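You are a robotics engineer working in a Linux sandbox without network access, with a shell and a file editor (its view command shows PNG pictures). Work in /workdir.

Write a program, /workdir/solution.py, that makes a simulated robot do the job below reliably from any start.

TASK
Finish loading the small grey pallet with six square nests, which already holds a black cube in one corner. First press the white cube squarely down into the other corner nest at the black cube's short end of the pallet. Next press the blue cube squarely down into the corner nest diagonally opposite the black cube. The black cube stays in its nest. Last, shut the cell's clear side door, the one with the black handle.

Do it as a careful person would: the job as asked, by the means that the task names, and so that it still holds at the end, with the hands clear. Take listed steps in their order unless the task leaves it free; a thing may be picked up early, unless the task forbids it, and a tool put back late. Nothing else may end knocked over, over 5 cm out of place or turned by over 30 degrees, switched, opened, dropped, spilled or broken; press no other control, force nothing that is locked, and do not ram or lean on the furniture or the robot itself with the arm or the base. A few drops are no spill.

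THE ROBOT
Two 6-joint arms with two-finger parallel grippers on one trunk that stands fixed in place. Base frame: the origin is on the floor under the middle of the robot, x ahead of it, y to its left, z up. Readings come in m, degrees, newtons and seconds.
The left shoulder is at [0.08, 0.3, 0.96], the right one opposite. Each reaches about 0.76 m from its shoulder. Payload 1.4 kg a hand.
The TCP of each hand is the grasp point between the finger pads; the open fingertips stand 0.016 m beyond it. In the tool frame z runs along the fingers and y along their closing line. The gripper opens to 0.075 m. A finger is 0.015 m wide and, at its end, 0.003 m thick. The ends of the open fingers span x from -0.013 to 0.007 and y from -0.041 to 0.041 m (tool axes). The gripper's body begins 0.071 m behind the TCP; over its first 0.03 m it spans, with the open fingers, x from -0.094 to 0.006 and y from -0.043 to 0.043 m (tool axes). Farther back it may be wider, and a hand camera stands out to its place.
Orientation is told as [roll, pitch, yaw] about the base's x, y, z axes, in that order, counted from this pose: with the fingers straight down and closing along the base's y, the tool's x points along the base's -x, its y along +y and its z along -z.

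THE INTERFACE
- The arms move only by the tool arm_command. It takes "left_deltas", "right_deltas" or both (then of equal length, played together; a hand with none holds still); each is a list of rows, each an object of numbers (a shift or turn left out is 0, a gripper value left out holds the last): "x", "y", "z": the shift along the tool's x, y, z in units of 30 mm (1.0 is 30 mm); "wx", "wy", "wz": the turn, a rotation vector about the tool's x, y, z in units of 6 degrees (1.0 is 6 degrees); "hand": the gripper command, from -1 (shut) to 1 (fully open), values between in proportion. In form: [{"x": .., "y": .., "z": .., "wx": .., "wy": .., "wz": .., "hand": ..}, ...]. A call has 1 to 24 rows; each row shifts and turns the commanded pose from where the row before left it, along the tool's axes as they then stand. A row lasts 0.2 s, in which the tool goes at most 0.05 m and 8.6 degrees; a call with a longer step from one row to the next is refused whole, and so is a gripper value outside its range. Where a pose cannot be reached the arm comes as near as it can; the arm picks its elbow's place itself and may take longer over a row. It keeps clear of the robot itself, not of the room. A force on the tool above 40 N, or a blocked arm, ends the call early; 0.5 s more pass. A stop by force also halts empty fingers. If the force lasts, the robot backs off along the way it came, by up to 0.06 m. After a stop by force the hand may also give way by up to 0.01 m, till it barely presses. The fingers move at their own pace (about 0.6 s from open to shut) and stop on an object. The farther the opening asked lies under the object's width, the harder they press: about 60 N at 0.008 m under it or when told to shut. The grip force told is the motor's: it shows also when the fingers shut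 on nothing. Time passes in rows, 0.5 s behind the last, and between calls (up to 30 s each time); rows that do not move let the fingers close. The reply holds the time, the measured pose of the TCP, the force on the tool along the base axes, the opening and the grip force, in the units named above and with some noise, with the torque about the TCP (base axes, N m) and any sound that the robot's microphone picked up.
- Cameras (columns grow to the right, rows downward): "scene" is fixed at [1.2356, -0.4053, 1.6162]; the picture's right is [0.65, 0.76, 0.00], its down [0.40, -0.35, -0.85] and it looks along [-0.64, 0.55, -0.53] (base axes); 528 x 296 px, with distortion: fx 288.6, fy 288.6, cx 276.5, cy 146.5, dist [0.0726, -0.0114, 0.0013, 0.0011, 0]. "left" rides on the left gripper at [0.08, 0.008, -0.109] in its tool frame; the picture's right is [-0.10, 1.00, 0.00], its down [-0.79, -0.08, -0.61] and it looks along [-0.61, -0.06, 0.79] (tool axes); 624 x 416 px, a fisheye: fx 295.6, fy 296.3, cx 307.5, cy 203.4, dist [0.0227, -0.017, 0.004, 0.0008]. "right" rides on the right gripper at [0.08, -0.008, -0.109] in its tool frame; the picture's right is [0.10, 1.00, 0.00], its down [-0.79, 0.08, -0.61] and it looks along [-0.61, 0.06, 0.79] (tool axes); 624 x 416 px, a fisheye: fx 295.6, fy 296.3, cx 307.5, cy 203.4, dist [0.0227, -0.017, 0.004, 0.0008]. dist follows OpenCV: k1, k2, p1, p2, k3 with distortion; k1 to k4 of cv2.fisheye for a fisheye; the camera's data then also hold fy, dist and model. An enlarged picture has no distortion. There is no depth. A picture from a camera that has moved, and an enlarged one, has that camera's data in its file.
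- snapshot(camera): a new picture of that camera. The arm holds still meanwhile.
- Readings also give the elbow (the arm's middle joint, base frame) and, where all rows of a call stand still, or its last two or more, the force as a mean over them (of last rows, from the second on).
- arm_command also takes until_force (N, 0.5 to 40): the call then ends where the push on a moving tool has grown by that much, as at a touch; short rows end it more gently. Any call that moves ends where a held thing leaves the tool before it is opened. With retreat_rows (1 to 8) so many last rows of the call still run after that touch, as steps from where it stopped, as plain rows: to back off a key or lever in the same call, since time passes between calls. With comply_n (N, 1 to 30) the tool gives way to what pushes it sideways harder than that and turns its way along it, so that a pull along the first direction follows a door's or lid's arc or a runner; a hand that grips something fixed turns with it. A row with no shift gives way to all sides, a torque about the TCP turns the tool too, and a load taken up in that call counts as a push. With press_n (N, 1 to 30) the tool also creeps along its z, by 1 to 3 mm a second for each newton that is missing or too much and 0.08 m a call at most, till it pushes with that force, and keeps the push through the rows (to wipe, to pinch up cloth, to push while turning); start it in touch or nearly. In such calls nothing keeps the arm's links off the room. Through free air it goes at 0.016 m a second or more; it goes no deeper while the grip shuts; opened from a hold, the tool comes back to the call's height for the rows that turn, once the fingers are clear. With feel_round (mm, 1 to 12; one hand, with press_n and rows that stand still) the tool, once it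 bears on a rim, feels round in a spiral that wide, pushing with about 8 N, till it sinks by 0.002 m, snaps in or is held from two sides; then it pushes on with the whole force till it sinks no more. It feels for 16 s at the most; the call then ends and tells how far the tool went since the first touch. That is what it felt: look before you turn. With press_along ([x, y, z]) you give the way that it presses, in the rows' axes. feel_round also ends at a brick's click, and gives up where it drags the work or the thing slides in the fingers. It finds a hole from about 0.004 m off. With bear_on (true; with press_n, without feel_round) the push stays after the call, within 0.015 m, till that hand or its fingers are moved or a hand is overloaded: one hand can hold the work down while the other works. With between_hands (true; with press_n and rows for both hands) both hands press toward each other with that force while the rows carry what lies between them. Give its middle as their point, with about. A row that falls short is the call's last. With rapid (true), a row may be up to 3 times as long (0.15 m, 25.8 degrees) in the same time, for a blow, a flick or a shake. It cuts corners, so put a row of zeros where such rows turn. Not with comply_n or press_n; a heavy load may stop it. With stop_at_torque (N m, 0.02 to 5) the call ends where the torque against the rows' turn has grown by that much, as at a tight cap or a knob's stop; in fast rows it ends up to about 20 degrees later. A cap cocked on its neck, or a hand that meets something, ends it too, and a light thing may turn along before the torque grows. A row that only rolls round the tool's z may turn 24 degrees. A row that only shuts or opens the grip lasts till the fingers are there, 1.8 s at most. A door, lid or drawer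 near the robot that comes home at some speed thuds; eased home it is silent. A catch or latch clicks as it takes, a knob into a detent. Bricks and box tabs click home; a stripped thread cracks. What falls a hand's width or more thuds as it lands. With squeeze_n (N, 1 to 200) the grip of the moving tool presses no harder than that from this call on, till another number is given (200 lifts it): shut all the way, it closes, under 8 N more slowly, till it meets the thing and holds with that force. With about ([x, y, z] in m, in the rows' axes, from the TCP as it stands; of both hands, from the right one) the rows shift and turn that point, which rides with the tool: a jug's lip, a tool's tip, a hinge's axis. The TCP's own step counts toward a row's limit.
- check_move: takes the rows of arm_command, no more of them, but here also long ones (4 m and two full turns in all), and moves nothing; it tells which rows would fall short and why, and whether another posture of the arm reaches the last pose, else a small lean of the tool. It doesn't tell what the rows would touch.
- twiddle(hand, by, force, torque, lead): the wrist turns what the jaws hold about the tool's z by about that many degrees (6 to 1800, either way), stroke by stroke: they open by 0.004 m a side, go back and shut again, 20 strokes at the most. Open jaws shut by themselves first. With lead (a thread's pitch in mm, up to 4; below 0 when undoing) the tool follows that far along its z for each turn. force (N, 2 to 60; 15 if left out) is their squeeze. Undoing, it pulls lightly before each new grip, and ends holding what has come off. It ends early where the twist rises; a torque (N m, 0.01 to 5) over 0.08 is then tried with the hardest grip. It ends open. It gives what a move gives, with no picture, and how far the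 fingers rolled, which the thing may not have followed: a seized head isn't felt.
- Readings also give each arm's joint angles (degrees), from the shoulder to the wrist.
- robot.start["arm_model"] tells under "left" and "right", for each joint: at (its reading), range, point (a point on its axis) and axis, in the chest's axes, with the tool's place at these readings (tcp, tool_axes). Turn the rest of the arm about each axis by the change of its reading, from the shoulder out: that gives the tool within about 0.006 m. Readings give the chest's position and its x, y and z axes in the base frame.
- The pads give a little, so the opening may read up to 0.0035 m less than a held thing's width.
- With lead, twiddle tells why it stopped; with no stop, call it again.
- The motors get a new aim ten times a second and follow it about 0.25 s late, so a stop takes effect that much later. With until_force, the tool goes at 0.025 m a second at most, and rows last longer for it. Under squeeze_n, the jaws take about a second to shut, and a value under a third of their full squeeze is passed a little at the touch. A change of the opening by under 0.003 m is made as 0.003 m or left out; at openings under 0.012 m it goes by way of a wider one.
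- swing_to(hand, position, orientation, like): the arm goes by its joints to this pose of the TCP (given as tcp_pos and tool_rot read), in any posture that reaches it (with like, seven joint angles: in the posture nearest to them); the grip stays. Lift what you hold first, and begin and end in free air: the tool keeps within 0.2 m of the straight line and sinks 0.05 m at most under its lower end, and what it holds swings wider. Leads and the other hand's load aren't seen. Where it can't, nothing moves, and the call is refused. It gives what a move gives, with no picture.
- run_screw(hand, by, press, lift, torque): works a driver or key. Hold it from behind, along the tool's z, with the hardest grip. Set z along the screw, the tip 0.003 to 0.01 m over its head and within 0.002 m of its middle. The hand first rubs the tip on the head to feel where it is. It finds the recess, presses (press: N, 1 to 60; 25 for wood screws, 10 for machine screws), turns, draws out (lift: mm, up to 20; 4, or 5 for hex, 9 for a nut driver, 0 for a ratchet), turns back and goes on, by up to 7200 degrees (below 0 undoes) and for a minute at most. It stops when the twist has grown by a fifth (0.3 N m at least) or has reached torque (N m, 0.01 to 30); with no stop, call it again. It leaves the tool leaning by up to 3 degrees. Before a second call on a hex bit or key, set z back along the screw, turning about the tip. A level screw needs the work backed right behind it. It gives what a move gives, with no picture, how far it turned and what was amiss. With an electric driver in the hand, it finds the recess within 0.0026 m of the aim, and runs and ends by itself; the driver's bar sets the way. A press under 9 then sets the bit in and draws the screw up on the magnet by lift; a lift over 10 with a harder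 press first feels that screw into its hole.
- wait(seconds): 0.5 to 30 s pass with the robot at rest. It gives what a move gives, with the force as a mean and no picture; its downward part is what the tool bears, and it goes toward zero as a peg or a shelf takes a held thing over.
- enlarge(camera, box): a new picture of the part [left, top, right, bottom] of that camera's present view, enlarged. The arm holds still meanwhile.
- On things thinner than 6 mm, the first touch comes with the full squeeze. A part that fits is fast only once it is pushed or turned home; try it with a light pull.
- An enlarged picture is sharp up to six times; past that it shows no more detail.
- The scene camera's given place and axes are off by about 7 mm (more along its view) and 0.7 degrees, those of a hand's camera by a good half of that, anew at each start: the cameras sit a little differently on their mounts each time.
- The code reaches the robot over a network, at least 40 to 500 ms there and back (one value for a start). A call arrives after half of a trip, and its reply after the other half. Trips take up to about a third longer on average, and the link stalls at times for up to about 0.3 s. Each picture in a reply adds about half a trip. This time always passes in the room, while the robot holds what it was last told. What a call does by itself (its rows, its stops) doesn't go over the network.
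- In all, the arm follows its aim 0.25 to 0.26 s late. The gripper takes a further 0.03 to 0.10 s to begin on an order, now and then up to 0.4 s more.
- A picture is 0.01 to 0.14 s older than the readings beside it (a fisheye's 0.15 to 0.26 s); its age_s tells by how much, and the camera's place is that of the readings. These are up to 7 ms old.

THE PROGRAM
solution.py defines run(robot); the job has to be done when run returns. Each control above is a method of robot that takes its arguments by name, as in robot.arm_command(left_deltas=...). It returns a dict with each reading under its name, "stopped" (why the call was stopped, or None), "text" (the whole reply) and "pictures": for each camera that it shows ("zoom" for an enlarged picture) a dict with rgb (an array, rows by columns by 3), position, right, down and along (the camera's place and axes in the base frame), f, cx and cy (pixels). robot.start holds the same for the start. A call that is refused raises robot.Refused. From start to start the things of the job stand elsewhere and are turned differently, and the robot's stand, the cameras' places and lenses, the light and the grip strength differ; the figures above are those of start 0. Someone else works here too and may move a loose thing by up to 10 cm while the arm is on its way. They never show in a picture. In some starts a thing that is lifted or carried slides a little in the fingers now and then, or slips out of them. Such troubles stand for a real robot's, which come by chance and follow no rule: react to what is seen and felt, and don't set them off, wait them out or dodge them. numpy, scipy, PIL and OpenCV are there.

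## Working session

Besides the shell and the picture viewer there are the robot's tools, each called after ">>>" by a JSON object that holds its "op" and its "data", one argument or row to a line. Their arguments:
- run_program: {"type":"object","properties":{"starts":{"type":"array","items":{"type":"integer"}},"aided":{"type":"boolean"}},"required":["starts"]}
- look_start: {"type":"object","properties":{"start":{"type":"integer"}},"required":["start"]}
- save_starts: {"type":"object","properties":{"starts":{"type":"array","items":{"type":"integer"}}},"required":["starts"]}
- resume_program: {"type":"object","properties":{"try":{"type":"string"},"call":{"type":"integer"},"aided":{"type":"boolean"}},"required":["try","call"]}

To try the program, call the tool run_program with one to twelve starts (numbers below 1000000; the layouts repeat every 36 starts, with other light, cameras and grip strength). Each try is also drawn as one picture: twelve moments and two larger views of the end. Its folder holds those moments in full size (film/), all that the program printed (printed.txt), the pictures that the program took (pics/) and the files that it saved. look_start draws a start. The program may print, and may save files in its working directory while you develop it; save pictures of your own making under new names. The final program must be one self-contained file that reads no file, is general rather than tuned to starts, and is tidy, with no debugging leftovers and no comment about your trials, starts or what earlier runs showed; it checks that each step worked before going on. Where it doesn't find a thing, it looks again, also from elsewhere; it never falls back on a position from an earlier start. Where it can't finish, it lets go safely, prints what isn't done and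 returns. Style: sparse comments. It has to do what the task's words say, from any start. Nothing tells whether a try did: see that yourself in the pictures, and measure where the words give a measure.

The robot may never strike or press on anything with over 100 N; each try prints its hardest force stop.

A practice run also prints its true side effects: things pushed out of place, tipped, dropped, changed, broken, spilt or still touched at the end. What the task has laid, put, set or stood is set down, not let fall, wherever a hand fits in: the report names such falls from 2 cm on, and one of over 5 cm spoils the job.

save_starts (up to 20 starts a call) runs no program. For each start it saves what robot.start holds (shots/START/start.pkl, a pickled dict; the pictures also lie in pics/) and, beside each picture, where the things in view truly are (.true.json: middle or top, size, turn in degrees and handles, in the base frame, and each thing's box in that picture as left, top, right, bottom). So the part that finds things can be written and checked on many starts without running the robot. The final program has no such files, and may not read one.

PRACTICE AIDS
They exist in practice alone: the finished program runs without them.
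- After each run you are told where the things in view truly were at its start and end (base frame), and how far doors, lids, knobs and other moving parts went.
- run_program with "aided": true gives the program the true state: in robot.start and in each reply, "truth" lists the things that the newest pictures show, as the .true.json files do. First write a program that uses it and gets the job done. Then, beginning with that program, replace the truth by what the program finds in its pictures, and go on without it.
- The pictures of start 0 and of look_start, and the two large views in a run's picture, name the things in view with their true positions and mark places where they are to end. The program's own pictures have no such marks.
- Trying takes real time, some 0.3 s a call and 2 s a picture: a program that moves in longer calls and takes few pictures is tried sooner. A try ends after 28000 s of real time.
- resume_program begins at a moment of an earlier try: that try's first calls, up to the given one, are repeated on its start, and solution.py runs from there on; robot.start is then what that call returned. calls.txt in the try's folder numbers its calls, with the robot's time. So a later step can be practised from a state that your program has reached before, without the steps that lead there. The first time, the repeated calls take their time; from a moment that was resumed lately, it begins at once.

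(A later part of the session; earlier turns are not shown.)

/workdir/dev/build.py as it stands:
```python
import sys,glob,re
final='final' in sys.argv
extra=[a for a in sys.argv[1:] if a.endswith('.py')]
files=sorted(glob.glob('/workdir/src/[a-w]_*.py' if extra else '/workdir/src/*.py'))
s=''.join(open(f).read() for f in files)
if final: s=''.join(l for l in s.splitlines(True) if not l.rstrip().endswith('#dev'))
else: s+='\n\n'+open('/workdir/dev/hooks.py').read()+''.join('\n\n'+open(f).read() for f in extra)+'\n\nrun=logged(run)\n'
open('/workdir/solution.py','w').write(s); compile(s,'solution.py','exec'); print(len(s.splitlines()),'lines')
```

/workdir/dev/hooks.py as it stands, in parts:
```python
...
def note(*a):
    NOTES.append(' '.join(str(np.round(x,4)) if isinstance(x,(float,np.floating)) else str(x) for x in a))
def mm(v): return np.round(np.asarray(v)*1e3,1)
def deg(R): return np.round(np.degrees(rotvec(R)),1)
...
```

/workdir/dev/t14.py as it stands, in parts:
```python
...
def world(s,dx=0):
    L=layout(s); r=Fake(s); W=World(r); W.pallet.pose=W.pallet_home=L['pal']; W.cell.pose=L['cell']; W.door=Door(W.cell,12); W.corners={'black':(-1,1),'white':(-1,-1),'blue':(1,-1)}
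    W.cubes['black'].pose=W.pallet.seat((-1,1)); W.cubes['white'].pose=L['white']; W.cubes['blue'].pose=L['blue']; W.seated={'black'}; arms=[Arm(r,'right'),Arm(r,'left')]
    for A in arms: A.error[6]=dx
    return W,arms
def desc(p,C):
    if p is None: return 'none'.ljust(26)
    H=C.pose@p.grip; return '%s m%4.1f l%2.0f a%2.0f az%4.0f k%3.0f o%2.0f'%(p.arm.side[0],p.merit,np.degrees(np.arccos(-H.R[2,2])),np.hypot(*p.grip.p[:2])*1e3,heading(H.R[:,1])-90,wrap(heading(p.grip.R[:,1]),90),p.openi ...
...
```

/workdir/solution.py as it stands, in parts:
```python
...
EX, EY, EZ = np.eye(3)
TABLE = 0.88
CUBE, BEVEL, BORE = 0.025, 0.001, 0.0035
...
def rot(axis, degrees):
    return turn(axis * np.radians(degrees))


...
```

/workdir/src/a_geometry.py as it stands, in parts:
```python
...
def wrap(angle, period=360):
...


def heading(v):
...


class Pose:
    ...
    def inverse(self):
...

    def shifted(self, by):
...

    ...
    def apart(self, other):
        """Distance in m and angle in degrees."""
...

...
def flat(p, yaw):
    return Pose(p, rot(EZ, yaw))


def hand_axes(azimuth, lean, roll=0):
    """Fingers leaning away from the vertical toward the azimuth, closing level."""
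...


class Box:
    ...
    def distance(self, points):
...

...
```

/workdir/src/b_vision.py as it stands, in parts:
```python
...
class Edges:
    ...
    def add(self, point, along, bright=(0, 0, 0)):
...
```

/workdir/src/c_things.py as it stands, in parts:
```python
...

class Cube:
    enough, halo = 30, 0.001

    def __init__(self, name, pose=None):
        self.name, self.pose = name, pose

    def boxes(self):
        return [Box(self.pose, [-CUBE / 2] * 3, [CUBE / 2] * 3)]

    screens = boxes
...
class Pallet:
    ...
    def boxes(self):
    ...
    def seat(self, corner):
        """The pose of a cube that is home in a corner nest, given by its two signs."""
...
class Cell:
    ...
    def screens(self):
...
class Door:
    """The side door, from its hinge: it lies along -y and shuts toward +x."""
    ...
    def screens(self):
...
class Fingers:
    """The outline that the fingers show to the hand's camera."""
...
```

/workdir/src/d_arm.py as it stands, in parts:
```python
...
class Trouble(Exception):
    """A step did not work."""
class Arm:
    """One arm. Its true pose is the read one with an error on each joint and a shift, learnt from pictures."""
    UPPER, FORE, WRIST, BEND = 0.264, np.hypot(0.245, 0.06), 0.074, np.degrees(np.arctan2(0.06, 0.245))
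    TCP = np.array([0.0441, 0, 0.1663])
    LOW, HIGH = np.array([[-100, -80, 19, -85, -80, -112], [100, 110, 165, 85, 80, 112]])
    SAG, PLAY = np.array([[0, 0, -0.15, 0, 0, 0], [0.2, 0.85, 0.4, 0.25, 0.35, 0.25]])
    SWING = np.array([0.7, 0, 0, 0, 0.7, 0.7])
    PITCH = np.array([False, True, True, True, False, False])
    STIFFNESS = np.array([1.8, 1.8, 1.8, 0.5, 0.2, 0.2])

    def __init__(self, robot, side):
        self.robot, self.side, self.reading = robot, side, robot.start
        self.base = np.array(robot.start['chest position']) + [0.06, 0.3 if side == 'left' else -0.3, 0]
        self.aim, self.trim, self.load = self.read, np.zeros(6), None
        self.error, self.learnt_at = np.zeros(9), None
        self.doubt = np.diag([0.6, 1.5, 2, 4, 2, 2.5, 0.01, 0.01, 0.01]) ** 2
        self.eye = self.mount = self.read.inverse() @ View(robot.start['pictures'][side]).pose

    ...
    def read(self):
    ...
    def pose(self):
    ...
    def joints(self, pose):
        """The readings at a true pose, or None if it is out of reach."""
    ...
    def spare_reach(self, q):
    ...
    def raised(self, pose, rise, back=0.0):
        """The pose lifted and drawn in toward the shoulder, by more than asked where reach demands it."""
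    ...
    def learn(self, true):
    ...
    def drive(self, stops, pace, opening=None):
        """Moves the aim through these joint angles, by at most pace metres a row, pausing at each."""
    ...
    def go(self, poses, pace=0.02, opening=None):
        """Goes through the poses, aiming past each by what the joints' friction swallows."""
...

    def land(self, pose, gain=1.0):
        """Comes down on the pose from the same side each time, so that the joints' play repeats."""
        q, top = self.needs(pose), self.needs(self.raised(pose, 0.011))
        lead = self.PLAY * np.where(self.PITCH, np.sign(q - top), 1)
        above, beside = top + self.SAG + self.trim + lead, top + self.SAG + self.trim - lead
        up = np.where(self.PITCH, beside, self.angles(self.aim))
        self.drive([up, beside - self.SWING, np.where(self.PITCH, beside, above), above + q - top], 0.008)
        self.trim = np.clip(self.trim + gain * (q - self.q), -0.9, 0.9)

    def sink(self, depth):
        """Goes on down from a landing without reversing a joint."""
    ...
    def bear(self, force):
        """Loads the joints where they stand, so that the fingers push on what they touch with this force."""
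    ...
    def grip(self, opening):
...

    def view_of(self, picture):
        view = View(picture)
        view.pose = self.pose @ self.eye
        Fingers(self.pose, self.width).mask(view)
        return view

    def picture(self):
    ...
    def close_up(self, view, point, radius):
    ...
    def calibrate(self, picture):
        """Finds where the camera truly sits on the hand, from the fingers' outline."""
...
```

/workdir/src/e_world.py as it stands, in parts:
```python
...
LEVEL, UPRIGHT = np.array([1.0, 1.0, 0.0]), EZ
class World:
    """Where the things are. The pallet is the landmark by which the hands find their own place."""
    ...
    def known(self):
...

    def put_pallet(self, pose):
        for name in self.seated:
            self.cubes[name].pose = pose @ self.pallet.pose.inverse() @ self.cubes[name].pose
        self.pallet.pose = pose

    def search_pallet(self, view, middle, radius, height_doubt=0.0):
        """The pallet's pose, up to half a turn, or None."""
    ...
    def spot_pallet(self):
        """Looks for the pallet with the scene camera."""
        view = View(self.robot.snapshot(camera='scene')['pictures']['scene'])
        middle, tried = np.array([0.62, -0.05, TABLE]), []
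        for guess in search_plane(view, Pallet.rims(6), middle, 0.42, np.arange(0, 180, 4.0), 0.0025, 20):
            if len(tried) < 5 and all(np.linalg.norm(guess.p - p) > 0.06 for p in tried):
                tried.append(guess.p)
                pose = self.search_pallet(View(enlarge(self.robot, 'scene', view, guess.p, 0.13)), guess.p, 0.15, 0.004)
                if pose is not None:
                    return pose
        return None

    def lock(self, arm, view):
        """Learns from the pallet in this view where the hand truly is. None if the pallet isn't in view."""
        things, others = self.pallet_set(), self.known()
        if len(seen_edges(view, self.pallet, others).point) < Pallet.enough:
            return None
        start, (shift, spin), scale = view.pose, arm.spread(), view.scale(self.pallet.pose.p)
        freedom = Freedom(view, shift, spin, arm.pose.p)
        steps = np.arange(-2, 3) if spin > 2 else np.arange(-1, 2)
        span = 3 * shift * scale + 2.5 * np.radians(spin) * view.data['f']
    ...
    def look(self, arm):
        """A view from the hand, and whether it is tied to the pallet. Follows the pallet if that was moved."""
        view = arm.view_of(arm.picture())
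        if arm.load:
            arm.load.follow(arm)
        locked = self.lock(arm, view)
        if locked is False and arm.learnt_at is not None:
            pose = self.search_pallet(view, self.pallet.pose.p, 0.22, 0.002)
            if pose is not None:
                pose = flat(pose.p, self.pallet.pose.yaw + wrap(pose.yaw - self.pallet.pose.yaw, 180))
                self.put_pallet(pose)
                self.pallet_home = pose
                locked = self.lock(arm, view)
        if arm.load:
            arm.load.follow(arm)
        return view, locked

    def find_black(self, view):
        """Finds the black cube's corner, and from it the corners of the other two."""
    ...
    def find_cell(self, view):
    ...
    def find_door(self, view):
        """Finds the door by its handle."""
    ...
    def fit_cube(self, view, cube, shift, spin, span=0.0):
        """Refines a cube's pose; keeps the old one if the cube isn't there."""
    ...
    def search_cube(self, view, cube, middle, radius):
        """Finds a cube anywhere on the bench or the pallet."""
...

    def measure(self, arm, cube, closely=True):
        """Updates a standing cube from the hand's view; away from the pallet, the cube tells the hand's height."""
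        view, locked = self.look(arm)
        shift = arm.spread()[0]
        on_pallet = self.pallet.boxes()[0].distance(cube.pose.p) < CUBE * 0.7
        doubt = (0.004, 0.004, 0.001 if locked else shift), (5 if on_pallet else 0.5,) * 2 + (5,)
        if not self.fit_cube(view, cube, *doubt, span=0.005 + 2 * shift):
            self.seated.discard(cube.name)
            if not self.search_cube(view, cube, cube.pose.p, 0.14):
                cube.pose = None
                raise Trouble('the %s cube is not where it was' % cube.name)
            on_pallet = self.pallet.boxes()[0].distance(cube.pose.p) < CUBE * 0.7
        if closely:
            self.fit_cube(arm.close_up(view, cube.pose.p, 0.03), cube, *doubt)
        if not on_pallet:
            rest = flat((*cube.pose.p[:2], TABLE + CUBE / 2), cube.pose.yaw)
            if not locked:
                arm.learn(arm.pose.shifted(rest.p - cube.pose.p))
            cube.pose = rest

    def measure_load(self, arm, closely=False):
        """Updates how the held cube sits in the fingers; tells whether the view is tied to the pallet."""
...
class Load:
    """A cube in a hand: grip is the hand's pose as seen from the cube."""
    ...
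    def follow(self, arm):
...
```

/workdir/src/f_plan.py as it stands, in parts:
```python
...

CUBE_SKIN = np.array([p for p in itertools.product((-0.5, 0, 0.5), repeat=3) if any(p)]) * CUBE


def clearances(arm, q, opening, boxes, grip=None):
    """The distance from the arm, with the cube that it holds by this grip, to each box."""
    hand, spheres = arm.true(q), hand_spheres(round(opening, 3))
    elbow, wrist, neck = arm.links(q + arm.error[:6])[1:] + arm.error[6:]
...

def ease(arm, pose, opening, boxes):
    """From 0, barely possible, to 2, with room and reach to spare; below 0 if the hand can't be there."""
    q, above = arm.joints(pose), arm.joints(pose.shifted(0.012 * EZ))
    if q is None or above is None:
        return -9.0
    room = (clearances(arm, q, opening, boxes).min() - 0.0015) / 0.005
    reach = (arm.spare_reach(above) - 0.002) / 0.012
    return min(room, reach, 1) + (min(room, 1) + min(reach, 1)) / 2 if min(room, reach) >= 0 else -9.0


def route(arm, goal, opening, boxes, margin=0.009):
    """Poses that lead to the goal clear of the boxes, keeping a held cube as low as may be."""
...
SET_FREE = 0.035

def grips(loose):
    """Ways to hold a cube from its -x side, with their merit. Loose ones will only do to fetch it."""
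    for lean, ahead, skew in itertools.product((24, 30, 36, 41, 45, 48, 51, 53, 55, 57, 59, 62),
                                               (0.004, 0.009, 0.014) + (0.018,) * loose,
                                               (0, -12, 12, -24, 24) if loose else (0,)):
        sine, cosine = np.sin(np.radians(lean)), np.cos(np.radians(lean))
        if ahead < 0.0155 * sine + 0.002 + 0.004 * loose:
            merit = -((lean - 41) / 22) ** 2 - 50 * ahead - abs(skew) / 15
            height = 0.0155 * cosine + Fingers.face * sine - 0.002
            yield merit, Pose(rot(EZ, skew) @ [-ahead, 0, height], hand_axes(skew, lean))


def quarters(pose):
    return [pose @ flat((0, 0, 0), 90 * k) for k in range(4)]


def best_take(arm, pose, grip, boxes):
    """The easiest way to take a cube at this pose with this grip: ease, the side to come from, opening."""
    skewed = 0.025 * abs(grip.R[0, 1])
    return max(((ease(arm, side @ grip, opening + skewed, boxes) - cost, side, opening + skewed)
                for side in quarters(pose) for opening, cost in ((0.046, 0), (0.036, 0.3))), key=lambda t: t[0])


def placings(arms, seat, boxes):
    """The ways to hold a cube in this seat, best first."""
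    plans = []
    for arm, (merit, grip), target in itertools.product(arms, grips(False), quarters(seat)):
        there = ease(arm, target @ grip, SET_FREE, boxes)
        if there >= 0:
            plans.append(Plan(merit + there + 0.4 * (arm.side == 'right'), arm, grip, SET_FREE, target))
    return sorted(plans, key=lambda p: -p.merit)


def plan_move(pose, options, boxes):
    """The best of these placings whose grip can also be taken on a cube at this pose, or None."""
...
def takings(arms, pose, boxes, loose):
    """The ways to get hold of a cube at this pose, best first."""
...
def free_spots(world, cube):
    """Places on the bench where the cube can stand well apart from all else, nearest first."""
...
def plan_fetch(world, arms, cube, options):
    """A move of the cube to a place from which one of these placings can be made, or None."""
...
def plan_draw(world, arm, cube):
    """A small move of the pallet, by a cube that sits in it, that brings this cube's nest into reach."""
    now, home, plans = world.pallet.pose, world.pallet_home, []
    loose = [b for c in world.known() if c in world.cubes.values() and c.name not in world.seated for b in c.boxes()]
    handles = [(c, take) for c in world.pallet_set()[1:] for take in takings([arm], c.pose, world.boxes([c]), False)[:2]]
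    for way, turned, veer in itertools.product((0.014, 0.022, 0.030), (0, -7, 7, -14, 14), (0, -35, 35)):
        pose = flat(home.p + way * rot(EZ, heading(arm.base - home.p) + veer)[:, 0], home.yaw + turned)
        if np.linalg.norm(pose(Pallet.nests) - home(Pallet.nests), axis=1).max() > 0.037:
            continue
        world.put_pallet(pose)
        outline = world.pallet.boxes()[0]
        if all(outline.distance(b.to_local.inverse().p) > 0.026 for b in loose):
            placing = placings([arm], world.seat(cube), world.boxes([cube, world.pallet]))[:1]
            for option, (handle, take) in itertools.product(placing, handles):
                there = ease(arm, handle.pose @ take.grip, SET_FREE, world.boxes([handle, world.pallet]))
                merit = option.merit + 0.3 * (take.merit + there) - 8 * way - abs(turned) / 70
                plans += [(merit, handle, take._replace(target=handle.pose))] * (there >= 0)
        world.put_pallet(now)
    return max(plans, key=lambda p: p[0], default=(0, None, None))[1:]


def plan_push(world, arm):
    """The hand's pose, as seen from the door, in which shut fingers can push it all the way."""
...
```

```bash
cd /workdir && python3 - <<'E'
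s=open('src/f_plan.py').read()
s=s.replace('''                merit = option.merit + 0.3 * (take.merit + there) - 8 * way - abs(turned) / 70
                plans += [(merit, handle, take._replace(target=handle.pose))] * (there >= 0)
''','''                merit = option.merit + 0.3 * (take.merit + there) - 8 * way - abs(turned) / 70
                if there >= 0:
                    plans.append((merit, handle, take._replace(target=handle.pose)))
''')
open('src/f_plan.py','w').write(s)
E
python3 dev/t14.py 0 25 26 27 28 29 30 31 32 33 34 35
```

```text
25 |  1.9 r m 3.9 l53 a 4 az  42 k  0 o46 | -9.0 DRAW white r m 0.6 l53 a 4 az  45 k  0 o46 [-16.1   4. ] -14 -> 1.9 r m 2.2 l57 a14 az   5 k -0 o46 | [-0.7   0.11] 0 75
26 |  1.9 r m 3.4 l55 a 9 az  62 k  0 o46 | -9.0 DRAW white r m 0.6 l53 a 4 az  45 k  0 o46 [-17.    8.1] -14 -> 1.8 r m 2.4 l55 a14 az   2 k -0 o46 | [-0.7   0.11] 0 85
27 |  2.1 r m 4.1 l48 a 4 az   3 k  0 o46 |  1.0 r m 3.0 l57 a14 az  27 k  0 o46 | [-0.7   0.11] 0 75
28 |  2.2 none                       FETCH none                       |  2.2 r m 4.1 l48 a 4 az -30 k -0 o46 | [-0.7   0.11] 0 75
29 |  2.2 r m 4.2 l41 a 4 az  60 k  0 o46 |  2.2 none                       FETCH r m-0.2 l55 a18 az -24 k 12 o51 [-73.5  10. ] 0 r m 4.2 l45 a 4 az -36 k -0 o46 | [-0.7   0.11] 0 75
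30 |  2.2 r m 3.8 l55 a 4 az  10 k  0 o46 |  2.0 r m 4.0 l51 a 4 az -23 k -0 o46 | [-0.7   0.11] 0 75
31 |  2.2 r m 4.1 l48 a 4 az  47 k -0 o46 |  2.0 r m 3.2 l57 a14 az  40 k  0 o46 | [-0.7   0.11] 0 75
32 |  2.2 r m 4.2 l41 a 4 az  11 k  0 o46 |  2.2 r m 3.8 l55 a 4 az  38 k  0 o46 | [-0.7   0.11] 0 75
33 |  2.2 r m 4.2 l41 a 4 az   9 k  0 o46 |  2.0 r m 2.5 l55 a14 az -22 k  0 o46 | [-0.7   0.11] 0 75
34 |  2.2 r m 3.3 l55 a14 az  31 k  0 o46 |  2.2 r m 3.6 l55 a 4 az  13 k -0 o46 | [-0.7   0.11] 0 75
35 |  2.2 r m 3.4 l57 a 9 az   3 k  0 o46 |  2.2 r m 4.2 l41 a 4 az  18 k  0 o46 | [-0.7   0.11] 0 75
0.24239136113060844
```

```bash
cd /workdir && cat > dev/t15.py <<'E'
exec(open('/workdir/dev/t14.py').read().split("if __name__")[0])
for s in range(36):
    W,arms=world(s); c=W.cell.pose.inverse(); w=c@W.cubes['white'].pose; b=c@W.cubes['blue'].pose
    if W.cell.screens()[0].distance(W.cubes['white'].pose.p)<.05:
        C=W.cubes['white']; print(s,'white',mm(w.p[:2]),round(wrap(w.yaw,90)),'pal',mm(c(W.pallet.pose.p)[:2]),'post',mm(W.cell.pose.p[:2]))
        for A in arms:
            for p in takings([A],C.pose,W.boxes([C]),True)[:2]: print('    ',desc(p,C), mm(clearances(A,A.joints(C.pose@p.grip),p.opening,W.boxes([C]))))
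E
python3 dev/t15.py
```

```text
0 white [ 26.9 -22. ] -3 pal [175.4 -60.1] post [577.5  75.5]
     r m 1.7 l48 a 4 az  42 k  0 o46 [ 53.3   6.5  10.5  66.3  65.5 135.  188.9 200.8  55.1]
     r m 1.6 l51 a 4 az  42 k  0 o46 [ 52.1   6.4  10.5  66.2  74.6 137.4 192.3 199.4  54.6]
     l m 0.3 l51 a14 az  30 k-12 o51 [ 56.1  10.5  10.5  81.3  48.3 134.6 189.1 210.8  65.2]
     l m 0.3 l51 a 9 az  30 k-12 o51 [ 54.8   5.7  10.5  76.4  44.1 133.4 185.6 210.4  63.7]
1 white [ 25.5 -44.6] 37 pal [ 149.2 -101.9] post [648.5 -65.5]
     r m 1.3 l57 a 4 az  -8 k  0 o46 [ 34.    7.3  10.5  85.5  86.5 120.4 180.6 207.8  43.8]
     r m 1.1 l55 a 9 az  -8 k  0 o46 [ 37.6   8.   10.5  90.2  83.5 120.4 179.7 210.7  47. ]
     l m-0.5 l62 a14 az -20 k-12 o51 [ 44.7   8.4  10.5  89.2 103.1 101.9 153.  215.   53.3]
     l m-0.6 l62 a18 az -20 k-12 o51 [ 48.2  11.9  10.5  92.7 105.7 101.2 154.8 218.1  57. ]
8 white [58.   4.9] 17 pal [ 157.7 -101.9] post [613.5 110.5]
     r m-2.2 l57 a18 az  38 k-24 o56 [ 24.    5.2   3.1  53.1  84.1 156.6 206.3 245.1  13.4]
     r m-2.4 l57 a14 az  38 k-24 o56 [ 26.2   2.4   3.1  49.2  81.6 155.6 204.9 245.7  15.5]
11 white [  9.9 -40.3] 39 pal [174.7 -73.6] post [577.5  75.5]
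     r m 1.5 l53 a 4 az  84 k -0 o46 [ 17.   14.3  10.5  65.4  73.5 158.5 222.4 207.2  41.8]
     r m 1.4 l55 a 4 az  -6 k  0 o46 [ 73.3   6.6  10.5  92.9  83.5 110.  169.5 296.2  82.8]
     l m 1.4 l55 a 4 az  -6 k  0 o46 [ 73.3   6.6  10.5  92.9  84.9 110.  160.4 296.2  82.8]
     l m 1.3 l57 a 4 az  -6 k  0 o46 [ 73.3  10.4  10.5  92.9  91.1 110.  164.3 296.2  82.8]
16 white [ 14.8 -21.3] 37 pal [ 136.5 -101.9] post [577.5 217.5]
     l m 0.1 l48 a 4 az  58 k-24 o56 [ 31.6  10.8  10.5  51.8  28.7 126.2 185.9 210.6  26.1]
     l m-0.0 l51 a 4 az  58 k-24 o56 [ 27.6  13.7  10.5  57.3  36.9 130.6 189.9 207.9  23.5]
19 white [ 11.3 -36.1] -18 pal [ 156.3 -101.9] post [648.5  75.5]
     r m 1.5 l53 a 4 az  27 k -0 o46 [ 56.4  14.5  10.5  90.5  86.9 126.8 185.7 198.1  61.3]
     r m 1.4 l51 a 4 az  27 k -0 o46 [ 56.4  14.6  10.5  90.6  80.9 125.5 183.8 198.3  61.5]
     l m 0.7 l53 a 4 az  15 k-12 o51 [ 53.3   9.5  10.5  96.1  75.4 121.6 178.3 207.2  65.5]
     l m 0.6 l55 a 4 az  15 k-12 o51 [ 53.2   9.5  10.5  96.1  82.4 122.  180.2 207.4  65.5]
26 white [ 38.9 -22.7] 17 pal [175.4 -61.6] post [648.5 -65.5]
     r m 1.0 l55 a 9 az  62 k  0 o46 [ 32.4  20.5   8.2  61.8  84.5 166.9 219.8 154.3  26.6]
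     r m 0.9 l55 a 4 az  62 k  0 o46 [ 33.2  15.7   8.2  57.3  80.7 163.  216.1 156.7  26.7]
28 white [41.7  7. ] -37 pal [ 136.5 -101.9] post [577.5  75.5]
30 white [ 19.1 -35.4] -35 pal [175.4 -63. ] post [ 577.5 -136.5]
     r m 1.4 l55 a 4 az  10 k  0 o46 [ 62.9   8.8  10.5  89.8  84.7 126.  180.7 216.4  72.3]
     r m 1.4 l53 a 4 az  10 k  0 o46 [ 62.9   6.   10.5  89.9  78.7 126.1 179.3 215.9  72.3]
     l m-1.6 l62 a18 az -14 k-24 o56 [ 76.2   8.7  10.5  92.2 106.8  99.9 146.1 224.3  85.9]
     l m-1.8 l62 a14 az -14 k-24 o56 [ 72.8   6.7  10.5  88.3 104.4  97.7 144.1 221.5  82.3]
34 white [ 52.3 -10.6] -14 pal [ 136.5 -101.9] post [577.5 146.5]
     r m 0.9 l55 a14 az  31 k  0 o46 [ 18.6   9.1   7.7  67.   83.6 153.9 205.2 242.5   8.5]
     r m 0.8 l53 a18 az  31 k  0 o46 [ 17.    9.2  10.5  70.9  80.1 153.9 204.8 243.1   8.1]
     l m 0.9 l55 a14 az  31 k  0 o46 [ 18.6   9.1   8.6  67.   55.5 153.9 204.6 242.5   8.5]
     l m 0.8 l53 a18 az  31 k  0 o46 [ 17.    9.2  10.5  70.9  52.5 153.9 204.  243.1   8.1]
35 white [ 24.  -33.3] -42 pal [ 143.5 -101.9] post [577.5  75.5]
     r m 1.0 l57 a 9 az   3 k  0 o46 [ 34.2   8.4  10.5  87.   88.4 123.8 179.4 235.   46.4]
     r m 1.0 l57 a 4 az   3 k  0 o36 [ 37.4   6.8  10.5  82.1  85.3 123.8 179.1 237.7  50.6]
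     l m 1.0 l57 a 9 az   3 k  0 o46 [ 34.2   8.4  10.5  87.   86.1 123.8 173.6 235.   46.4]
     l m 1.0 l57 a 4 az   3 k  0 o36 [ 37.4   6.8  10.5  82.1  82.3 123.8 170.9 237.7  50.6]
```

```bash
cd /workdir && python3 - <<'E'
s=open('src/f_plan.py').read()
a=s.index('def grips(loose)'); b=s.index('def placings')
s=s[:a]+'''def grips(loose):
    """Ways to hold a cube from its -x side, with their merit. Loose ones will only do to fetch it."""
    for lean, past_middle, skew in itertools.product((24, 30, 36, 41, 45, 48, 51, 53, 55, 57, 59),
                                                     (0.007, 0.003, -0.001) + (-0.005,) * loose,
                                                     (0, -12, 12, -24, 24, -36, 36, 45) if loose else (0,)):
        if abs(skew) < 30 or past_middle > 0:
            tips = hand_axes(0, lean) @ [Fingers.face, 0, Fingers.tip]
            place = [past_middle - Fingers.tip * np.sin(np.radians(lean)), 0, -0.002 - tips[2]]
            merit = -((lean - 41) / 22) ** 2 - 50 * (0.007 - past_middle) - abs(skew) / 30
            yield merit, Pose(rot(EZ, skew) @ place, hand_axes(skew, lean))


def quarters(pose):
    return [pose @ flat((0, 0, 0), 90 * k) for k in range(4)]


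def best_take(arm, pose, grip, boxes):
    """The easiest way to take a cube at this pose with this grip: ease, the side to come from, opening."""
    width = (CUBE - 2 * BEVEL) * np.abs(grip.R[:, 1]).sum() + 2 * BEVEL
    return max(((ease(arm, side @ grip, width + spare, boxes) - cost, side, width + spare)
                for side in quarters(pose) for spare, cost in ((0.021, 0), (0.011, 0.3), (0.006, 0.8))),
               key=lambda t: t[0])


'''+s[b:]
open('src/f_plan.py','w').write(s)
E
python3 dev/t15.py | grep -A4 -E "^(8|16|28|34) "; python3 dev/t14.py 0 1 8 9 10 11 14 16 19 22 25 26 27 28 29 | cut -c1-230
```

```text
8 white [58.   4.9] 17 pal [ 157.7 -101.9] post [613.5 110.5]
     r m-1.0 l57 a14 az  38 k-24 o53 [ 26.3   3.3   3.2  49.2  81.6 157.1 206.1 245.7  15.9]
     r m-1.1 l57 a18 az  38 k-24 o53 [ 24.1   6.3   3.2  53.2  84.1 158.1 207.5 245.1  13.9]
11 white [  9.9 -40.3] 39 pal [174.7 -73.6] post [577.5  75.5]
     r m 1.7 l53 a 6 az  84 k -0 o46 [ 18.   15.8  10.7  66.3  74.5 160.  223.7 206.3  41.1]
--
16 white [ 14.8 -21.3] 37 pal [ 136.5 -101.9] post [577.5 217.5]
     l m 1.1 l48 a 5 az  58 k-24 o53 [ 31.8  11.5  10.7  53.   29.3 127.8 187.  210.3  26.1]
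     l m 1.0 l51 a 5 az  58 k-24 o53 [ 27.9  14.6  10.7  59.   38.  132.5 191.4 207.3  23.1]
19 white [ 11.3 -36.1] -18 pal [ 156.3 -101.9] post [648.5  75.5]
     r m 1.8 l51 a 5 az  27 k -0 o46 [ 56.6  15.8  10.7  91.8  81.6 125.9 184.2 198.6  62. ]
--
28 white [41.7  7. ] -37 pal [ 136.5 -101.9] post [577.5  75.5]
30 white [ 19.1 -35.4] -35 pal [175.4 -63. ] post [ 577.5 -136.5]
     r m 1.7 l53 a 6 az  10 k  0 o46 [ 63.9   7.7  10.7  91.5  79.6 126.1 179.5 216.5  73.3]
     r m 1.6 l55 a 6 az  10 k  0 o46 [ 64.1  10.4  10.7  91.8  85.8 126.  181.  217.1  73.4]
     l m-1.4 l59 a19 az -14 k-24 o53 [ 77.3  10.3  10.7  93.   97.9  96.7 140.2 225.7  87. ]
34 white [ 52.3 -10.6] -14 pal [ 136.5 -101.9] post [577.5 146.5]
     r m 1.2 l55 a14 az  31 k  0 o46 [ 18.8   9.    7.8  66.9  83.4 153.9 205.1 242.5   8.7]
     r m 1.1 l53 a18 az  31 k  0 o46 [ 17.3   8.8  10.7  70.5  79.7 153.9 204.6 243.1   8.4]
     l m 1.2 l55 a14 az  31 k  0 o46 [ 18.8   9.    8.8  66.9  55.3 153.9 204.5 242.5   8.7]
     l m 1.1 l53 a18 az  31 k  0 o46 [ 17.3   8.8  10.7  70.5  52.1 153.9 203.7 243.1   8.4]
 1 |  2.4 r m 3.9 l55 a 6 az  -8 k  0 o46 |  1.5 none                       FETCH r m 0.4 l55 a 6 az   6 k-36 o55 [-41.5 -19. ] -15 r m 3.5 l57 a10 az  27 k -0 o46 | [-0.7   0.11] 0 85
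 8 |  2.4 none                       FETCH r m-1.0 l57 a14 az  38 k-24 o53 [-86.9 -68.5] 0 r m 4.4 l41 a 3 az  62 k -0 o46 |  2.2 r m 3.7 l57 a10 az  13 k -0 o46 | [-0.7   0.11] 0 75
 9 |  2.4 r m 3.9 l57 a 6 az  -2 k  0 o46 |  1.7 none                       FETCH r m 0.2 l55 a14 az  -9 k 24 o53 [-19.8 -17.7] 30 r m 3.7 l57 a10 az  -3 k  0 o46 | [-0.7   0.11] 0 75
10 |  2.4 r m 4.3 l48 a 5 az  44 k  0 o46 |  2.4 r m 2.6 l57 a 6 az -33 k  0 o46 | [-0.7   0.11] 0 75
11 |  2.4 r m 4.1 l53 a 6 az  84 k -0 o46 |  2.3 r m 2.2 l57 a14 az -35 k  0 o46 | [-0.7   0.11] 0 75
14 |  2.4 r m 4.4 l41 a 3 az  20 k -0 o46 |  2.3 none                       FETCH r m 0.8 l55 a 6 az  24 k-24 o53 [-69.5 -15.3] 0 r m 4.3 l48 a 5 az  48 k -0 o46 | [-0.7   0.11] 0 75
16 |  2.4 none                       FETCH l m 1.1 l48 a 5 az  58 k-24 o53 [-73.3 -80.5] 0 r m 4.4 l45 a 4 az  82 k -0 o46 |  2.3 r m 4.2 l51 a 5 az   9 k  0 o46 | [-0.66  0.11] 15 75
19 |  2.4 r m 4.2 l51 a 5 az  27 k -0 o46 |  1.9 none                       FETCH r m 0.2 l55 a 6 az   2 k 36 o55 [-75.9 -27. ] 0 r m 3.9 l57 a 6 az  56 k -0 o46 | [-0.7   0.11] 0 75
22 |  2.4 r m 4.4 l45 a 4 az  52 k -0 o46 |  2.0 r m 1.8 l57 a14 az -18 k  0 o46 | [-0.7   0.11] 0 75
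25 |  2.1 r m 4.1 l53 a 6 az  42 k  0 o46 | -9.0 DRAW white r m 0.9 l53 a 6 az  45 k  0 o46 [-16.1   4. ] -14 -> 2.1 r m 2.5 l57 a14 az   5 k -0 o46 | [-0.7   0.11] 0 75
26 |  2.1 r m 3.7 l55 a10 az  62 k  0 o46 | -9.0 DRAW white r m 0.9 l53 a 6 az  45 k  0 o46 [-17.    8.1] -14 -> 2.0 r m 2.7 l55 a14 az   2 k -0 o46 | [-0.7   0.11] 0 85
27 |  2.3 r m 4.3 l48 a 5 az   3 k  0 o46 |  1.3 r m 3.3 l57 a14 az  27 k  0 o46 | [-0.7   0.11] 0 75
28 |  2.4 none                       FETCH none                       |  2.4 r m 4.3 l48 a 5 az -30 k -0 o46 | [-0.7   0.11] 0 75
29 |  2.4 r m 4.4 l45 a 4 az  60 k  0 o46 |  2.4 none                       FETCH r m 0.8 l55 a 6 az -12 k 24 o53 [-73.5  10. ] 0 r m 4.4 l45 a 4 az -36 k -0 o46 | [-0.7   0.11] 0 75
0.6170899073282877
```

```bash
cd /workdir && cat > dev/t16.py <<'E'
exec(open('/workdir/dev/t14.py').read().split("if __name__")[0])
for s in (28,8):
  W,arms=world(s); C=W.cubes['white']; bx=W.boxes([C])
  for A in arms:
    res=[]
    for az in range(-10,100,4):
      best=None
      for lean in (30,36,41,45,48,51,53,55,57,59):
        for past in (.007,.003,0,-.004):
          for spare in (.011,.006):
            for hz in (0,.004):
              sk=wrap(az-C.pose.yaw,90); w=(CUBE-.002)*(abs(np.cos(np.radians(sk)))+abs(np.sin(np.radians(sk))))+.002
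              tips=hand_axes(0,lean)@[.0065,0,.0158]; P=Pose(C.pose.p+rot(EZ,az)@[past-.0158*np.sin(np.radians(lean)),0,-.002-tips[2]+hz],hand_axes(az,lean))
              q=A.joints(P.shifted(.012*EZ))
              if q is None or A.joints(P) is None: continue
              c=clearances(A,A.joints(P),w+spare,bx)
              if best is None or c.min()+past*.3>best[0]: best=(c.min()+past*.3,'az %d sk %d lean %d past %.0f spare %.0f hz %.0f reach %.1f'%(az,sk,lean,past*1e3,spare*1e3,hz*1e3,A.spare_reach(q)*1e3),mm(c[[0,1,2,8]]))
      if best and best[0]>-.003: print(s,A.side,*best[1:])
E
python3 dev/t16.py
```

```text
28 right az 34 sk 26 lean 59 past -4 spare 6 hz 4 reach 66.3 [27.7 -0.6  2.  18.7]
28 right az 38 sk 30 lean 57 past -4 spare 6 hz 0 reach 58.9 [26.3 -0.   3.1 16.5]
28 right az 42 sk 34 lean 59 past -4 spare 6 hz 4 reach 63.5 [16.8  0.6  2.  18.2]
28 right az 46 sk 38 lean 59 past -4 spare 6 hz 4 reach 60.6 [ 6.3  1.8  2.  19.2]
28 right az 50 sk 42 lean 55 past -4 spare 6 hz 4 reach 41.8 [ 2.8  2.2 12.1 25.4]
28 right az 54 sk -44 lean 53 past -4 spare 6 hz 4 reach 29.5 [ 5.2  2.1 14.7 29.2]
28 right az 58 sk -40 lean 53 past -4 spare 6 hz 4 reach 24.2 [ 5.2  3.6 14.7 29.4]
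28 right az 62 sk -36 lean 53 past -4 spare 6 hz 4 reach 17.9 [ 5.2  4.2 14.7 29.1]
28 right az 66 sk -32 lean 53 past -4 spare 6 hz 4 reach 10.7 [ 5.2  4.7 14.7 25.2]
28 right az 70 sk -28 lean 53 past -4 spare 6 hz 4 reach 2.7 [ 5.2  5.8 14.7 21. ]
28 left az 34 sk 26 lean 59 past -4 spare 6 hz 4 reach 4.1 [27.7 -0.6  3.  18.7]
8 right az 26 sk -36 lean 59 past -4 spare 6 hz 4 reach 16.0 [29.9  0.8  2.2 27.4]
8 right az 30 sk -32 lean 59 past -4 spare 11 hz 4 reach 17.0 [27.3  3.7  2.2 21.8]
8 right az 34 sk -28 lean 57 past -4 spare 6 hz 4 reach 9.5 [29.3  3.8  7.2 22.4]
8 right az 38 sk -24 lean 57 past -4 spare 6 hz 4 reach 8.5 [29.3  7.2  7.2 20.9]
8 right az 42 sk -20 lean 57 past 0 spare 6 hz 4 reach 2.8 [22.3  6.4  7.2 21.7]
8 right az 46 sk -16 lean 57 past -4 spare 11 hz 4 reach 3.7 [12.3 13.5  7.2 20.6]
8 right az 50 sk -12 lean 59 past 3 spare 11 hz 4 reach 0.9 [ 1.3 13.7  2.2 23.2]
8 left az 26 sk -36 lean 59 past -4 spare 6 hz 4 reach 11.6 [29.9  0.8  1.9 27.4]
```

```bash
cd /workdir && python3 - <<'E'
def sub(f,a,b):
    s=open(f).read(); assert s.count(a)==1,(f,a,s.count(a)); open(f,'w').write(s.replace(a,b))
sub('src/d_arm.py','''    def land(self, pose, gain=1.0):
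        """Comes down on the pose from the same side each time, so that the joints' play repeats."""''','''    def land(self, pose, swing=True, gain=1.0):
        """Comes down on the pose; with a swing, from the same side each time, so that the joints' play repeats."""''')
sub('src/d_arm.py','''        self.drive([up, beside - self.SWING, np.where(self.PITCH, beside, above), above + q - top], 0.008)
''','''        self.drive([up] + [beside - self.SWING] * swing + [np.where(self.PITCH, beside, above), above + q - top], 0.008)
''')
sub('src/f_plan.py','if abs(skew) < 30 or past_middle > 0:','if abs(skew) < 30 or past_middle > -0.003:')
E
cat > src/x_task.py <<'E'


# ---------------------------------------------------------------- the job

class Job:
    def __init__(self, robot):
        self.robot, self.world = robot, World(robot)
        self.right, self.left = Arm(robot, 'right'), Arm(robot, 'left')
        self.shut = False

    def move(self, arm, goal, pace=0.025):
        boxes = self.world.boxes([arm.load.cube] if arm.load else [])
        arm.go(route(arm, goal, arm.width, boxes), 0.015 if arm.load else pace)

    def unfold(self):
        """Raises both hands, first drawing them in from whatever may stand ahead."""
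        for arm in (self.left, self.right):
            if not (arm.calibrate(self.robot.start['pictures'][arm.side]) or arm.calibrate(arm.picture())):
                print('The %s fingers are hard to see; the camera is taken to sit as told.' % arm.side)
            arm.go([Pose(arm.base + [0.21, 0, -0.03], hand_axes(0, 5)), arm.rest], 0.025)

    def park(self, arm):
        if arm.pose.apart(arm.rest)[0] > 0.03:
            self.move(arm, arm.rest)

    def lookouts(self):
        arm = self.right
        for short, height, veer, lean in ((0.13, 0.09, 8, 32), (0.13, 0.13, 25, 40), (0.15, 0.09, -15, 40),
                                          (0.2, 0.07, 5, 20)):
            way = (self.world.pallet.pose.p - arm.base)[:2]
            place = rot(EZ, heading(way)) @ [min(np.linalg.norm(way) - short, 0.48), 0, height]
            yield Pose(arm.base + place, hand_axes(heading(way) + veer, lean))

    def survey(self, cube):
        """Looks from one place after another till the pallet, the cell and this cube are found."""
        world, arm = self.world, self.right
        self.park(self.left)
        for _ in range(3):
            if world.pallet.pose is None and not world.spot_pallet():
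                self.park(arm)
                continue
            for lookout in self.lookouts():
                self.move(arm, lookout)
                view, locked = world.look(arm)
                if not locked:
                    world.spot_pallet()
                elif world.take_stock(view) and cube.pose is not None:
                    return
        raise Trouble('the pallet or the %s cube cannot be found' % cube.name)

    def view_door(self):
        """Looks with the left hand, which learns its place from the pallet and finds the door."""
        world, arm = self.world, self.left
        self.park(self.right)
        for veer, lean in ((0, 55), (-20, 48), (20, 60), (-35, 40), (0, 60)):
            place = np.array([0.30, np.clip(world.cell.pose.p[1] + 0.30, 0.1, 0.5), 1.14])
            self.move(arm, Pose(place, hand_axes(heading(world.cell.pose([-0.12, 0.06, 0]) - place) + veer, lean)))
            view, locked = world.look(arm)
            if (locked or arm.learnt_at is not None) and world.find_door(view):
                return
        raise Trouble('the door cannot be found')

    def take(self, cube, plan):
        """Grips the cube. False if it stands too differently from the plan."""
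        world, arm, planned = self.world, plan.arm, cube.pose
        self.park(self.left if arm is self.right else self.right)
        if abs(arm.width - plan.opening) > 0.003:
            arm.grip(plan.opening)
        self.move(arm, arm.raised(cube.pose @ plan.grip, 0.045, 0.025))
        for rise, closely in ((0.018, False), (0, True), (0, False), (0, False), (None, False)):
            world.measure(arm, cube, closely)
            grasp = cube.pose @ plan.grip
            miss = arm.pose.p - grasp.p
            note('take', rise, 'miss', mm(miss), deg(arm.pose.R @ grasp.R.T), 'trim', arm.trim.round(2))  #dev
            if np.all(np.abs(miss) < [0.003, 0.003, 0.002]):
                break
            distance, angle = cube.pose.apart(planned)
            if distance > 0.02 or angle > 12 or ease(arm, grasp, plan.opening, world.boxes([cube]), 0.003) < 0:
                return False
            if rise is None:
                raise Trouble('the hand does not get to the %s cube' % cube.name)
            arm.land(grasp.shifted(rise * EZ), swing=False)
        arm.grip(0)
        note('width', mm(arm.width))  #dev
        arm.load = Load(cube, arm)
        world.seated.discard(cube.name)
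        arm.check_load()
        return True

    def release(self, arm, opening):
        arm.bear(np.zeros(3))
        arm.load = None
        arm.grip(opening)
        arm.go([arm.raised(arm.pose, 0.02), arm.raised(arm.pose, 0.04, 0.02)], 0.01)

    def set_down(self, arm, place):
        """Stands the held cube on the bench."""
        load = arm.load
        self.move(arm, arm.raised(place @ load.grip, 0.015))
        self.world.look(arm)
        arm.land(arm.raised(place @ load.grip, 0.003), swing=False)
        arm.sink(0.006)
        load.cube.pose = place
        self.release(arm, arm.width + 0.016)

    def insert(self, arm, plan):
        """Lowers the held cube into its nest, and presses it home."""
        world, cube = self.world, arm.load.cube
        facing = world.seat(cube).inverse() @ plan.target

        def above(rise):
            return (world.seat(cube) @ facing).shifted(rise * EZ) @ arm.load.grip

        def miss(closely=False):
            """How far the cube's lower corners stand out of line, and how high."""
            if not world.measure_load(arm, closely):
                raise Trouble('the pallet is not seen from above the nest')
            corners = (world.seat(cube) @ facing).inverse()(cube.pose(CUBE_FOOT)) - CUBE_FOOT
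            note('miss', mm(corners.mean(axis=0)), mm(np.abs(corners[:, :2]).max()), 'grip', mm(arm.load.grip.p), 'F', arm.force, 'trim', arm.trim.round(2))  #dev
            return np.abs(corners[:, :2]).max(), corners[:, 2].mean()

        world.measure_load(arm, True)
        self.move(arm, arm.raised(above(0), 0.028))
        miss(True)
        for attempt in range(14):
            if ease(arm, above(0), SET_FREE, world.boxes([cube, world.pallet]), 0.003) < 0:
                raise Trouble('the %s cube sits badly in the fingers' % cube.name)
            arm.land(above(0.0115), gain=0.5 if attempt else 1.0)
            aside, height = miss(attempt % 4 == 0)
            if aside < 0.0009 + 0.00004 * attempt:
                arm.sink(height - 0.002)
                aside, height = miss()
                if height < 0.005:
                    break
        else:
            raise Trouble('the %s cube does not go into its nest' % cube.name)
        arm.sink(height + 0.001)
        self.press(arm)

    def press(self, arm):
        """Presses the held cube down on its nest's floor and lets go of it."""
        cube = arm.load.cube
        for force in (4, 8):
            arm.bear(-force * EZ)
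        note('press', arm.force)  #dev
        cube.pose = self.world.seat(cube)
        self.release(arm, SET_FREE)
        self.world.measure(arm, cube, True)

    def draw_pallet(self, cube):
        """Slides the pallet a little nearer, so that the cube's nest comes within reach."""
        world, arm = self.world, self.right
        handle, plan = plan_draw(world, arm, cube)
        if plan is None:
            raise Trouble('the nest for the %s cube is out of reach' % cube.name)
        goal = plan.target @ handle.pose.inverse() @ world.pallet.pose
        if self.take(handle, plan):
            slack = 4 * np.sign(round(wrap(goal.yaw - world.pallet.pose.yaw)))
            arm.go([plan.target @ flat((0, 0, 0.001), slack) @ arm.load.grip], 0.003)
            world.put_pallet(goal)
            arm.load.follow(arm)
            world.follow_pallet(arm.view_of(arm.picture()))
            self.press(arm)

    def load(self, cube):
        """One step toward seating the cube: whatever is needed next."""
        world, arms = self.world, [self.right]
        if cube.pose is None:
            return self.survey(cube)
        options = placings(arms, world.seat(cube), world.boxes([cube, world.pallet]))
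        if not options or options[0].merit < 0.6 and world.pallet.pose.apart(world.pallet_home)[0] < 0.008:
            return self.draw_pallet(cube)
        plan = plan_move(cube.pose, options, world.boxes([cube]))
        note('== plan', cube.name, plan and (round(plan.merit, 1), mm(plan.grip.p), mm(plan.opening)))  #dev
        if plan and plan.merit > 1:
            if self.take(cube, plan):
                self.insert(plan.arm, plan)
            return
        plan = plan_fetch(world, arms + [self.left], cube, options) or plan
        note('== fetch', plan and (plan.arm.side, round(plan.merit, 1), mm(plan.grip.p), mm(plan.opening)))  #dev
        if plan is None:
            raise Trouble('there is no way to take the %s cube' % cube.name)
        if plan.arm is self.left and world.door is None:
            self.view_door()
        elif self.take(cube, plan):
            self.set_down(plan.arm, plan.target)
            world.measure(plan.arm, cube, False)

    def shut_door(self):
        world, arm = self.world, self.left
        self.view_door()
        push = plan_push(world, arm)

        def at(angle, gap=0.0):
            return Door(world.cell, angle).pose @ push.shifted(-gap * EX)

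        start = world.door.angle
        arm.grip(0)
        self.move(arm, at(start, 0.05))
        arm.go([at(start, 0.01)], 0.008)
        arm.go([at(a) for a in np.arange(start, 2, -4)] + [at(min(start, 2))], 0.008)
        for angle in np.arange(min(start, 2) - 0.5, -4, -0.5):
            arm.go([at(angle)], 0.003)
            behind = (at(angle).p - arm.pose.p) @ world.cell.pose.R[:, 0]
            note('push', angle, mm(behind), arm.force)  #dev
            if behind > 0.016:
                break
        arm.go([arm.pose.shifted(-0.06 * world.cell.pose.R[:, 0])], 0.01)
        world.door = Door(world.cell, 0)
        self.view_door()
        self.shut = abs(world.door.angle) < 0.8

    def recover(self):
        """Sets down what is held, lifts the hands and forgets where the loose cubes were."""
        world = self.world
        for arm in (self.right, self.left):
            if arm.load:
                cube = arm.load.cube
                arm.grip(0)
                if arm.holds():
                    arm.load.follow(arm)
                    self.set_down(arm, world.resting_place(arm))
                else:
                    arm.load = None
                    arm.go([arm.raised(arm.pose, 0.03)], 0.01)
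        for name, cube in world.cubes.items():
            if name not in world.seated:
                cube.pose = None

    def work(self):
        world, failures = self.world, 0
        self.unfold()
        for _ in range(60):
            due = [cube for cube in world.cubes.values() if cube.name not in world.seated]
            if self.shut or failures > 8:
                break
            try:
                if due:
                    self.load(due[0])
                else:
                    self.shut_door()
            except (Trouble, self.robot.Refused) as trouble:
                print('Trying again:', trouble)
                note('TROUBLE', trouble)  #dev
                failures += 1
                self.recover()
        for arm in (self.right, self.left):
            self.park(arm)


def run(robot):
    job = Job(robot)
    job.work()
    print('Done.' if job.shut else 'Not done.')
E
python3 - <<'E'
def sub(f,a,b):
    s=open('/workdir/'+f).read(); assert s.count(a)==1,(f,a,s.count(a)); open('/workdir/'+f,'w').write(s.replace(a,b))
sub('src/d_arm.py','''        self.aim, self.trim, self.load = self.read, np.zeros(6), None
''','''        self.rest = Pose(self.base + [0.23, 0.05 * np.sign(self.base[1]), 0.07], hand_axes(0, 25))
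        self.aim, self.trim, self.load = self.read, np.zeros(6), None
''')
sub('src/d_arm.py','''    def view_of(self, picture):''','''    def holds(self):
        return 0.019 < self.width < 0.037

    def check_load(self):
        if not self.holds():
            raise Trouble('the %s cube is not in the fingers' % self.load.cube.name)

    def view_of(self, picture):''')
sub('src/f_plan.py','''def ease(arm, pose, opening, boxes):
    """From 0, barely possible, to 2, with room and reach to spare; below 0 if the hand can't be there."""
    q, above = arm.joints(pose), arm.joints(pose.shifted(0.012 * EZ))
    if q is None or above is None:
        return -9.0
    room = (clearances(arm, q, opening, boxes).min() - 0.0015) / 0.005
    reach = (arm.spare_reach(above) - 0.002) / 0.012''','''def ease(arm, pose, opening, boxes, leeway=0.0):
    """From 0, barely possible, to 2, with room and reach to spare; below 0 if the hand can't be there."""
    q, above = arm.joints(pose), arm.joints(pose.shifted(0.012 * EZ))
    if q is None or above is None:
        return -9.0
    room = (clearances(arm, q, opening, boxes).min() - 0.0015 + leeway) / 0.005
    reach = (arm.spare_reach(above) - 0.002 + leeway) / 0.012''')
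sub('src/f_plan.py','''if any(p)]) * CUBE
''','''if any(p)]) * CUBE
''')
sub('src/c_things.py','''class Cube:
''','''CUBE_SKIN = np.array([p for p in itertools.product((-0.5, 0, 0.5), repeat=3) if any(p)]) * CUBE
CUBE_FOOT = np.array(list(itertools.product((-0.5, 0.5), (-0.5, 0.5), [-0.5]))) * CUBE


class Cube:
''')
sub('src/f_plan.py','''CUBE_SKIN = np.array([p for p in itertools.product((-0.5, 0, 0.5), repeat=3) if any(p)]) * CUBE


''','')
sub('src/e_world.py','''        """Looks for the pallet with the scene camera."""''','''        """Looks for the pallet with the scene camera; tells whether it was found."""''')
sub('src/e_world.py','''                if pose is not None:
                    return pose
        return None
''','''                if pose is not None:
                    self.put_pallet(pose)
                    self.pallet_home = self.pallet.pose
                    return True
        return False

    def follow_pallet(self, view):
        pose = self.search_pallet(view, self.pallet.pose.p, 0.22, 0.002)
        if pose is not None:
            self.put_pallet(pose)
        return pose is not None
''')
sub('src/e_world.py','''    def put_pallet(self, pose):
''','''    def put_pallet(self, pose):
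        if self.pallet.pose is not None:
            pose = flat(pose.p, self.pallet.pose.yaw + wrap(pose.yaw - self.pallet.pose.yaw, 180))
''')
sub('src/e_world.py','''        if locked is False and arm.learnt_at is not None:
            pose = self.search_pallet(view, self.pallet.pose.p, 0.22, 0.002)
            if pose is not None:
                pose = flat(pose.p, self.pallet.pose.yaw + wrap(pose.yaw - self.pallet.pose.yaw, 180))
                self.put_pallet(pose)
                self.pallet_home = pose
                locked = self.lock(arm, view)
''','''        if locked is False and (arm.learnt_at is not None or not self.corners) and self.follow_pallet(view):
            self.pallet_home = self.pallet.pose
            locked = self.lock(arm, view)
''')
sub('src/e_world.py','''    def measure(self, arm, cube, closely=True):''','''    def take_stock(self, view):
        """Finds what is still missing in a view that is tied to the pallet; tells whether the cell is known."""
        if not self.corners:
            self.find_black(view)
        self.find_cell(view)
        for cube in self.cubes.values():
            if cube.pose is None and self.corners and self.search_cube(view, cube, self.pallet.pose.p, 0.3):
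                self.settle(cube)
        return bool(self.corners) and self.cell.pose is not None

    def on_pallet(self, cube):
        return self.pallet.boxes()[0].distance(cube.pose.p) < CUBE * 0.7

    def settle(self, cube):
        """Notes whether a cube just seen is home, and stands it level if it is on the bench."""
        self.seated.discard(cube.name)
        if not self.on_pallet(cube):
            cube.pose = flat((*cube.pose.p[:2], TABLE + CUBE / 2), cube.pose.yaw)
            return
        miss = self.seat(cube).inverse() @ cube.pose
        note('  seat', cube.name, mm(miss.p), deg(miss.R))  #dev
        if np.abs(miss.p).max() < 0.0028 and miss.R[2, 2] > np.cos(np.radians(6)):
            cube.pose = self.seat(cube) @ flat(np.clip(miss.p, -0.0012, 0.0012) * LEVEL, miss.yaw)
            self.seated.add(cube.name)

    def resting_place(self, arm):
        """Where the held cube can be set down."""
        load, boxes = arm.load, self.boxes([arm.load.cube])
        for spot in free_spots(self, load.cube):
            place = Pose(spot, flat(spot, load.cube.pose.yaw).R)
            if ease(arm, place @ load.grip, 0.045, boxes) >= 0:
                return place
        return load.origin

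    def measure(self, arm, cube, closely=True):''')
sub('src/e_world.py','''        on_pallet = self.pallet.boxes()[0].distance(cube.pose.p) < CUBE * 0.7
        doubt = (0.004, 0.004, 0.001 if locked else shift), (5 if on_pallet else 0.5,) * 2 + (5,)
''','''        height, tilt = (0.003, 5) if self.on_pallet(cube) else (0.001 if locked else shift, 0.5)
        doubt = (0.004, 0.004, height), (tilt, tilt, 5)
''')
sub('src/e_world.py','''            on_pallet = self.pallet.boxes()[0].distance(cube.pose.p) < CUBE * 0.7
        if closely:
            self.fit_cube(arm.close_up(view, cube.pose.p, 0.03), cube, *doubt)
        if not on_pallet:
            rest = flat((*cube.pose.p[:2], TABLE + CUBE / 2), cube.pose.yaw)
            if not locked:
                arm.learn(arm.pose.shifted(rest.p - cube.pose.p))
            cube.pose = rest
''','''        if closely:
            self.fit_cube(arm.close_up(view, cube.pose.p, 0.03), cube, *doubt)
        seen = cube.pose
        self.settle(cube)
        if not locked:
            arm.learn(arm.pose.shifted(cube.pose.p - seen.p))
''')
sub('src/e_world.py','''        view, locked = self.look(arm)
        cube = arm.load.cube
''','''        arm.check_load()
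        view, locked = self.look(arm)
        cube = arm.load.cube
''')
E
cd /workdir && python3 dev/build.py
```

```text
1527 lines
```

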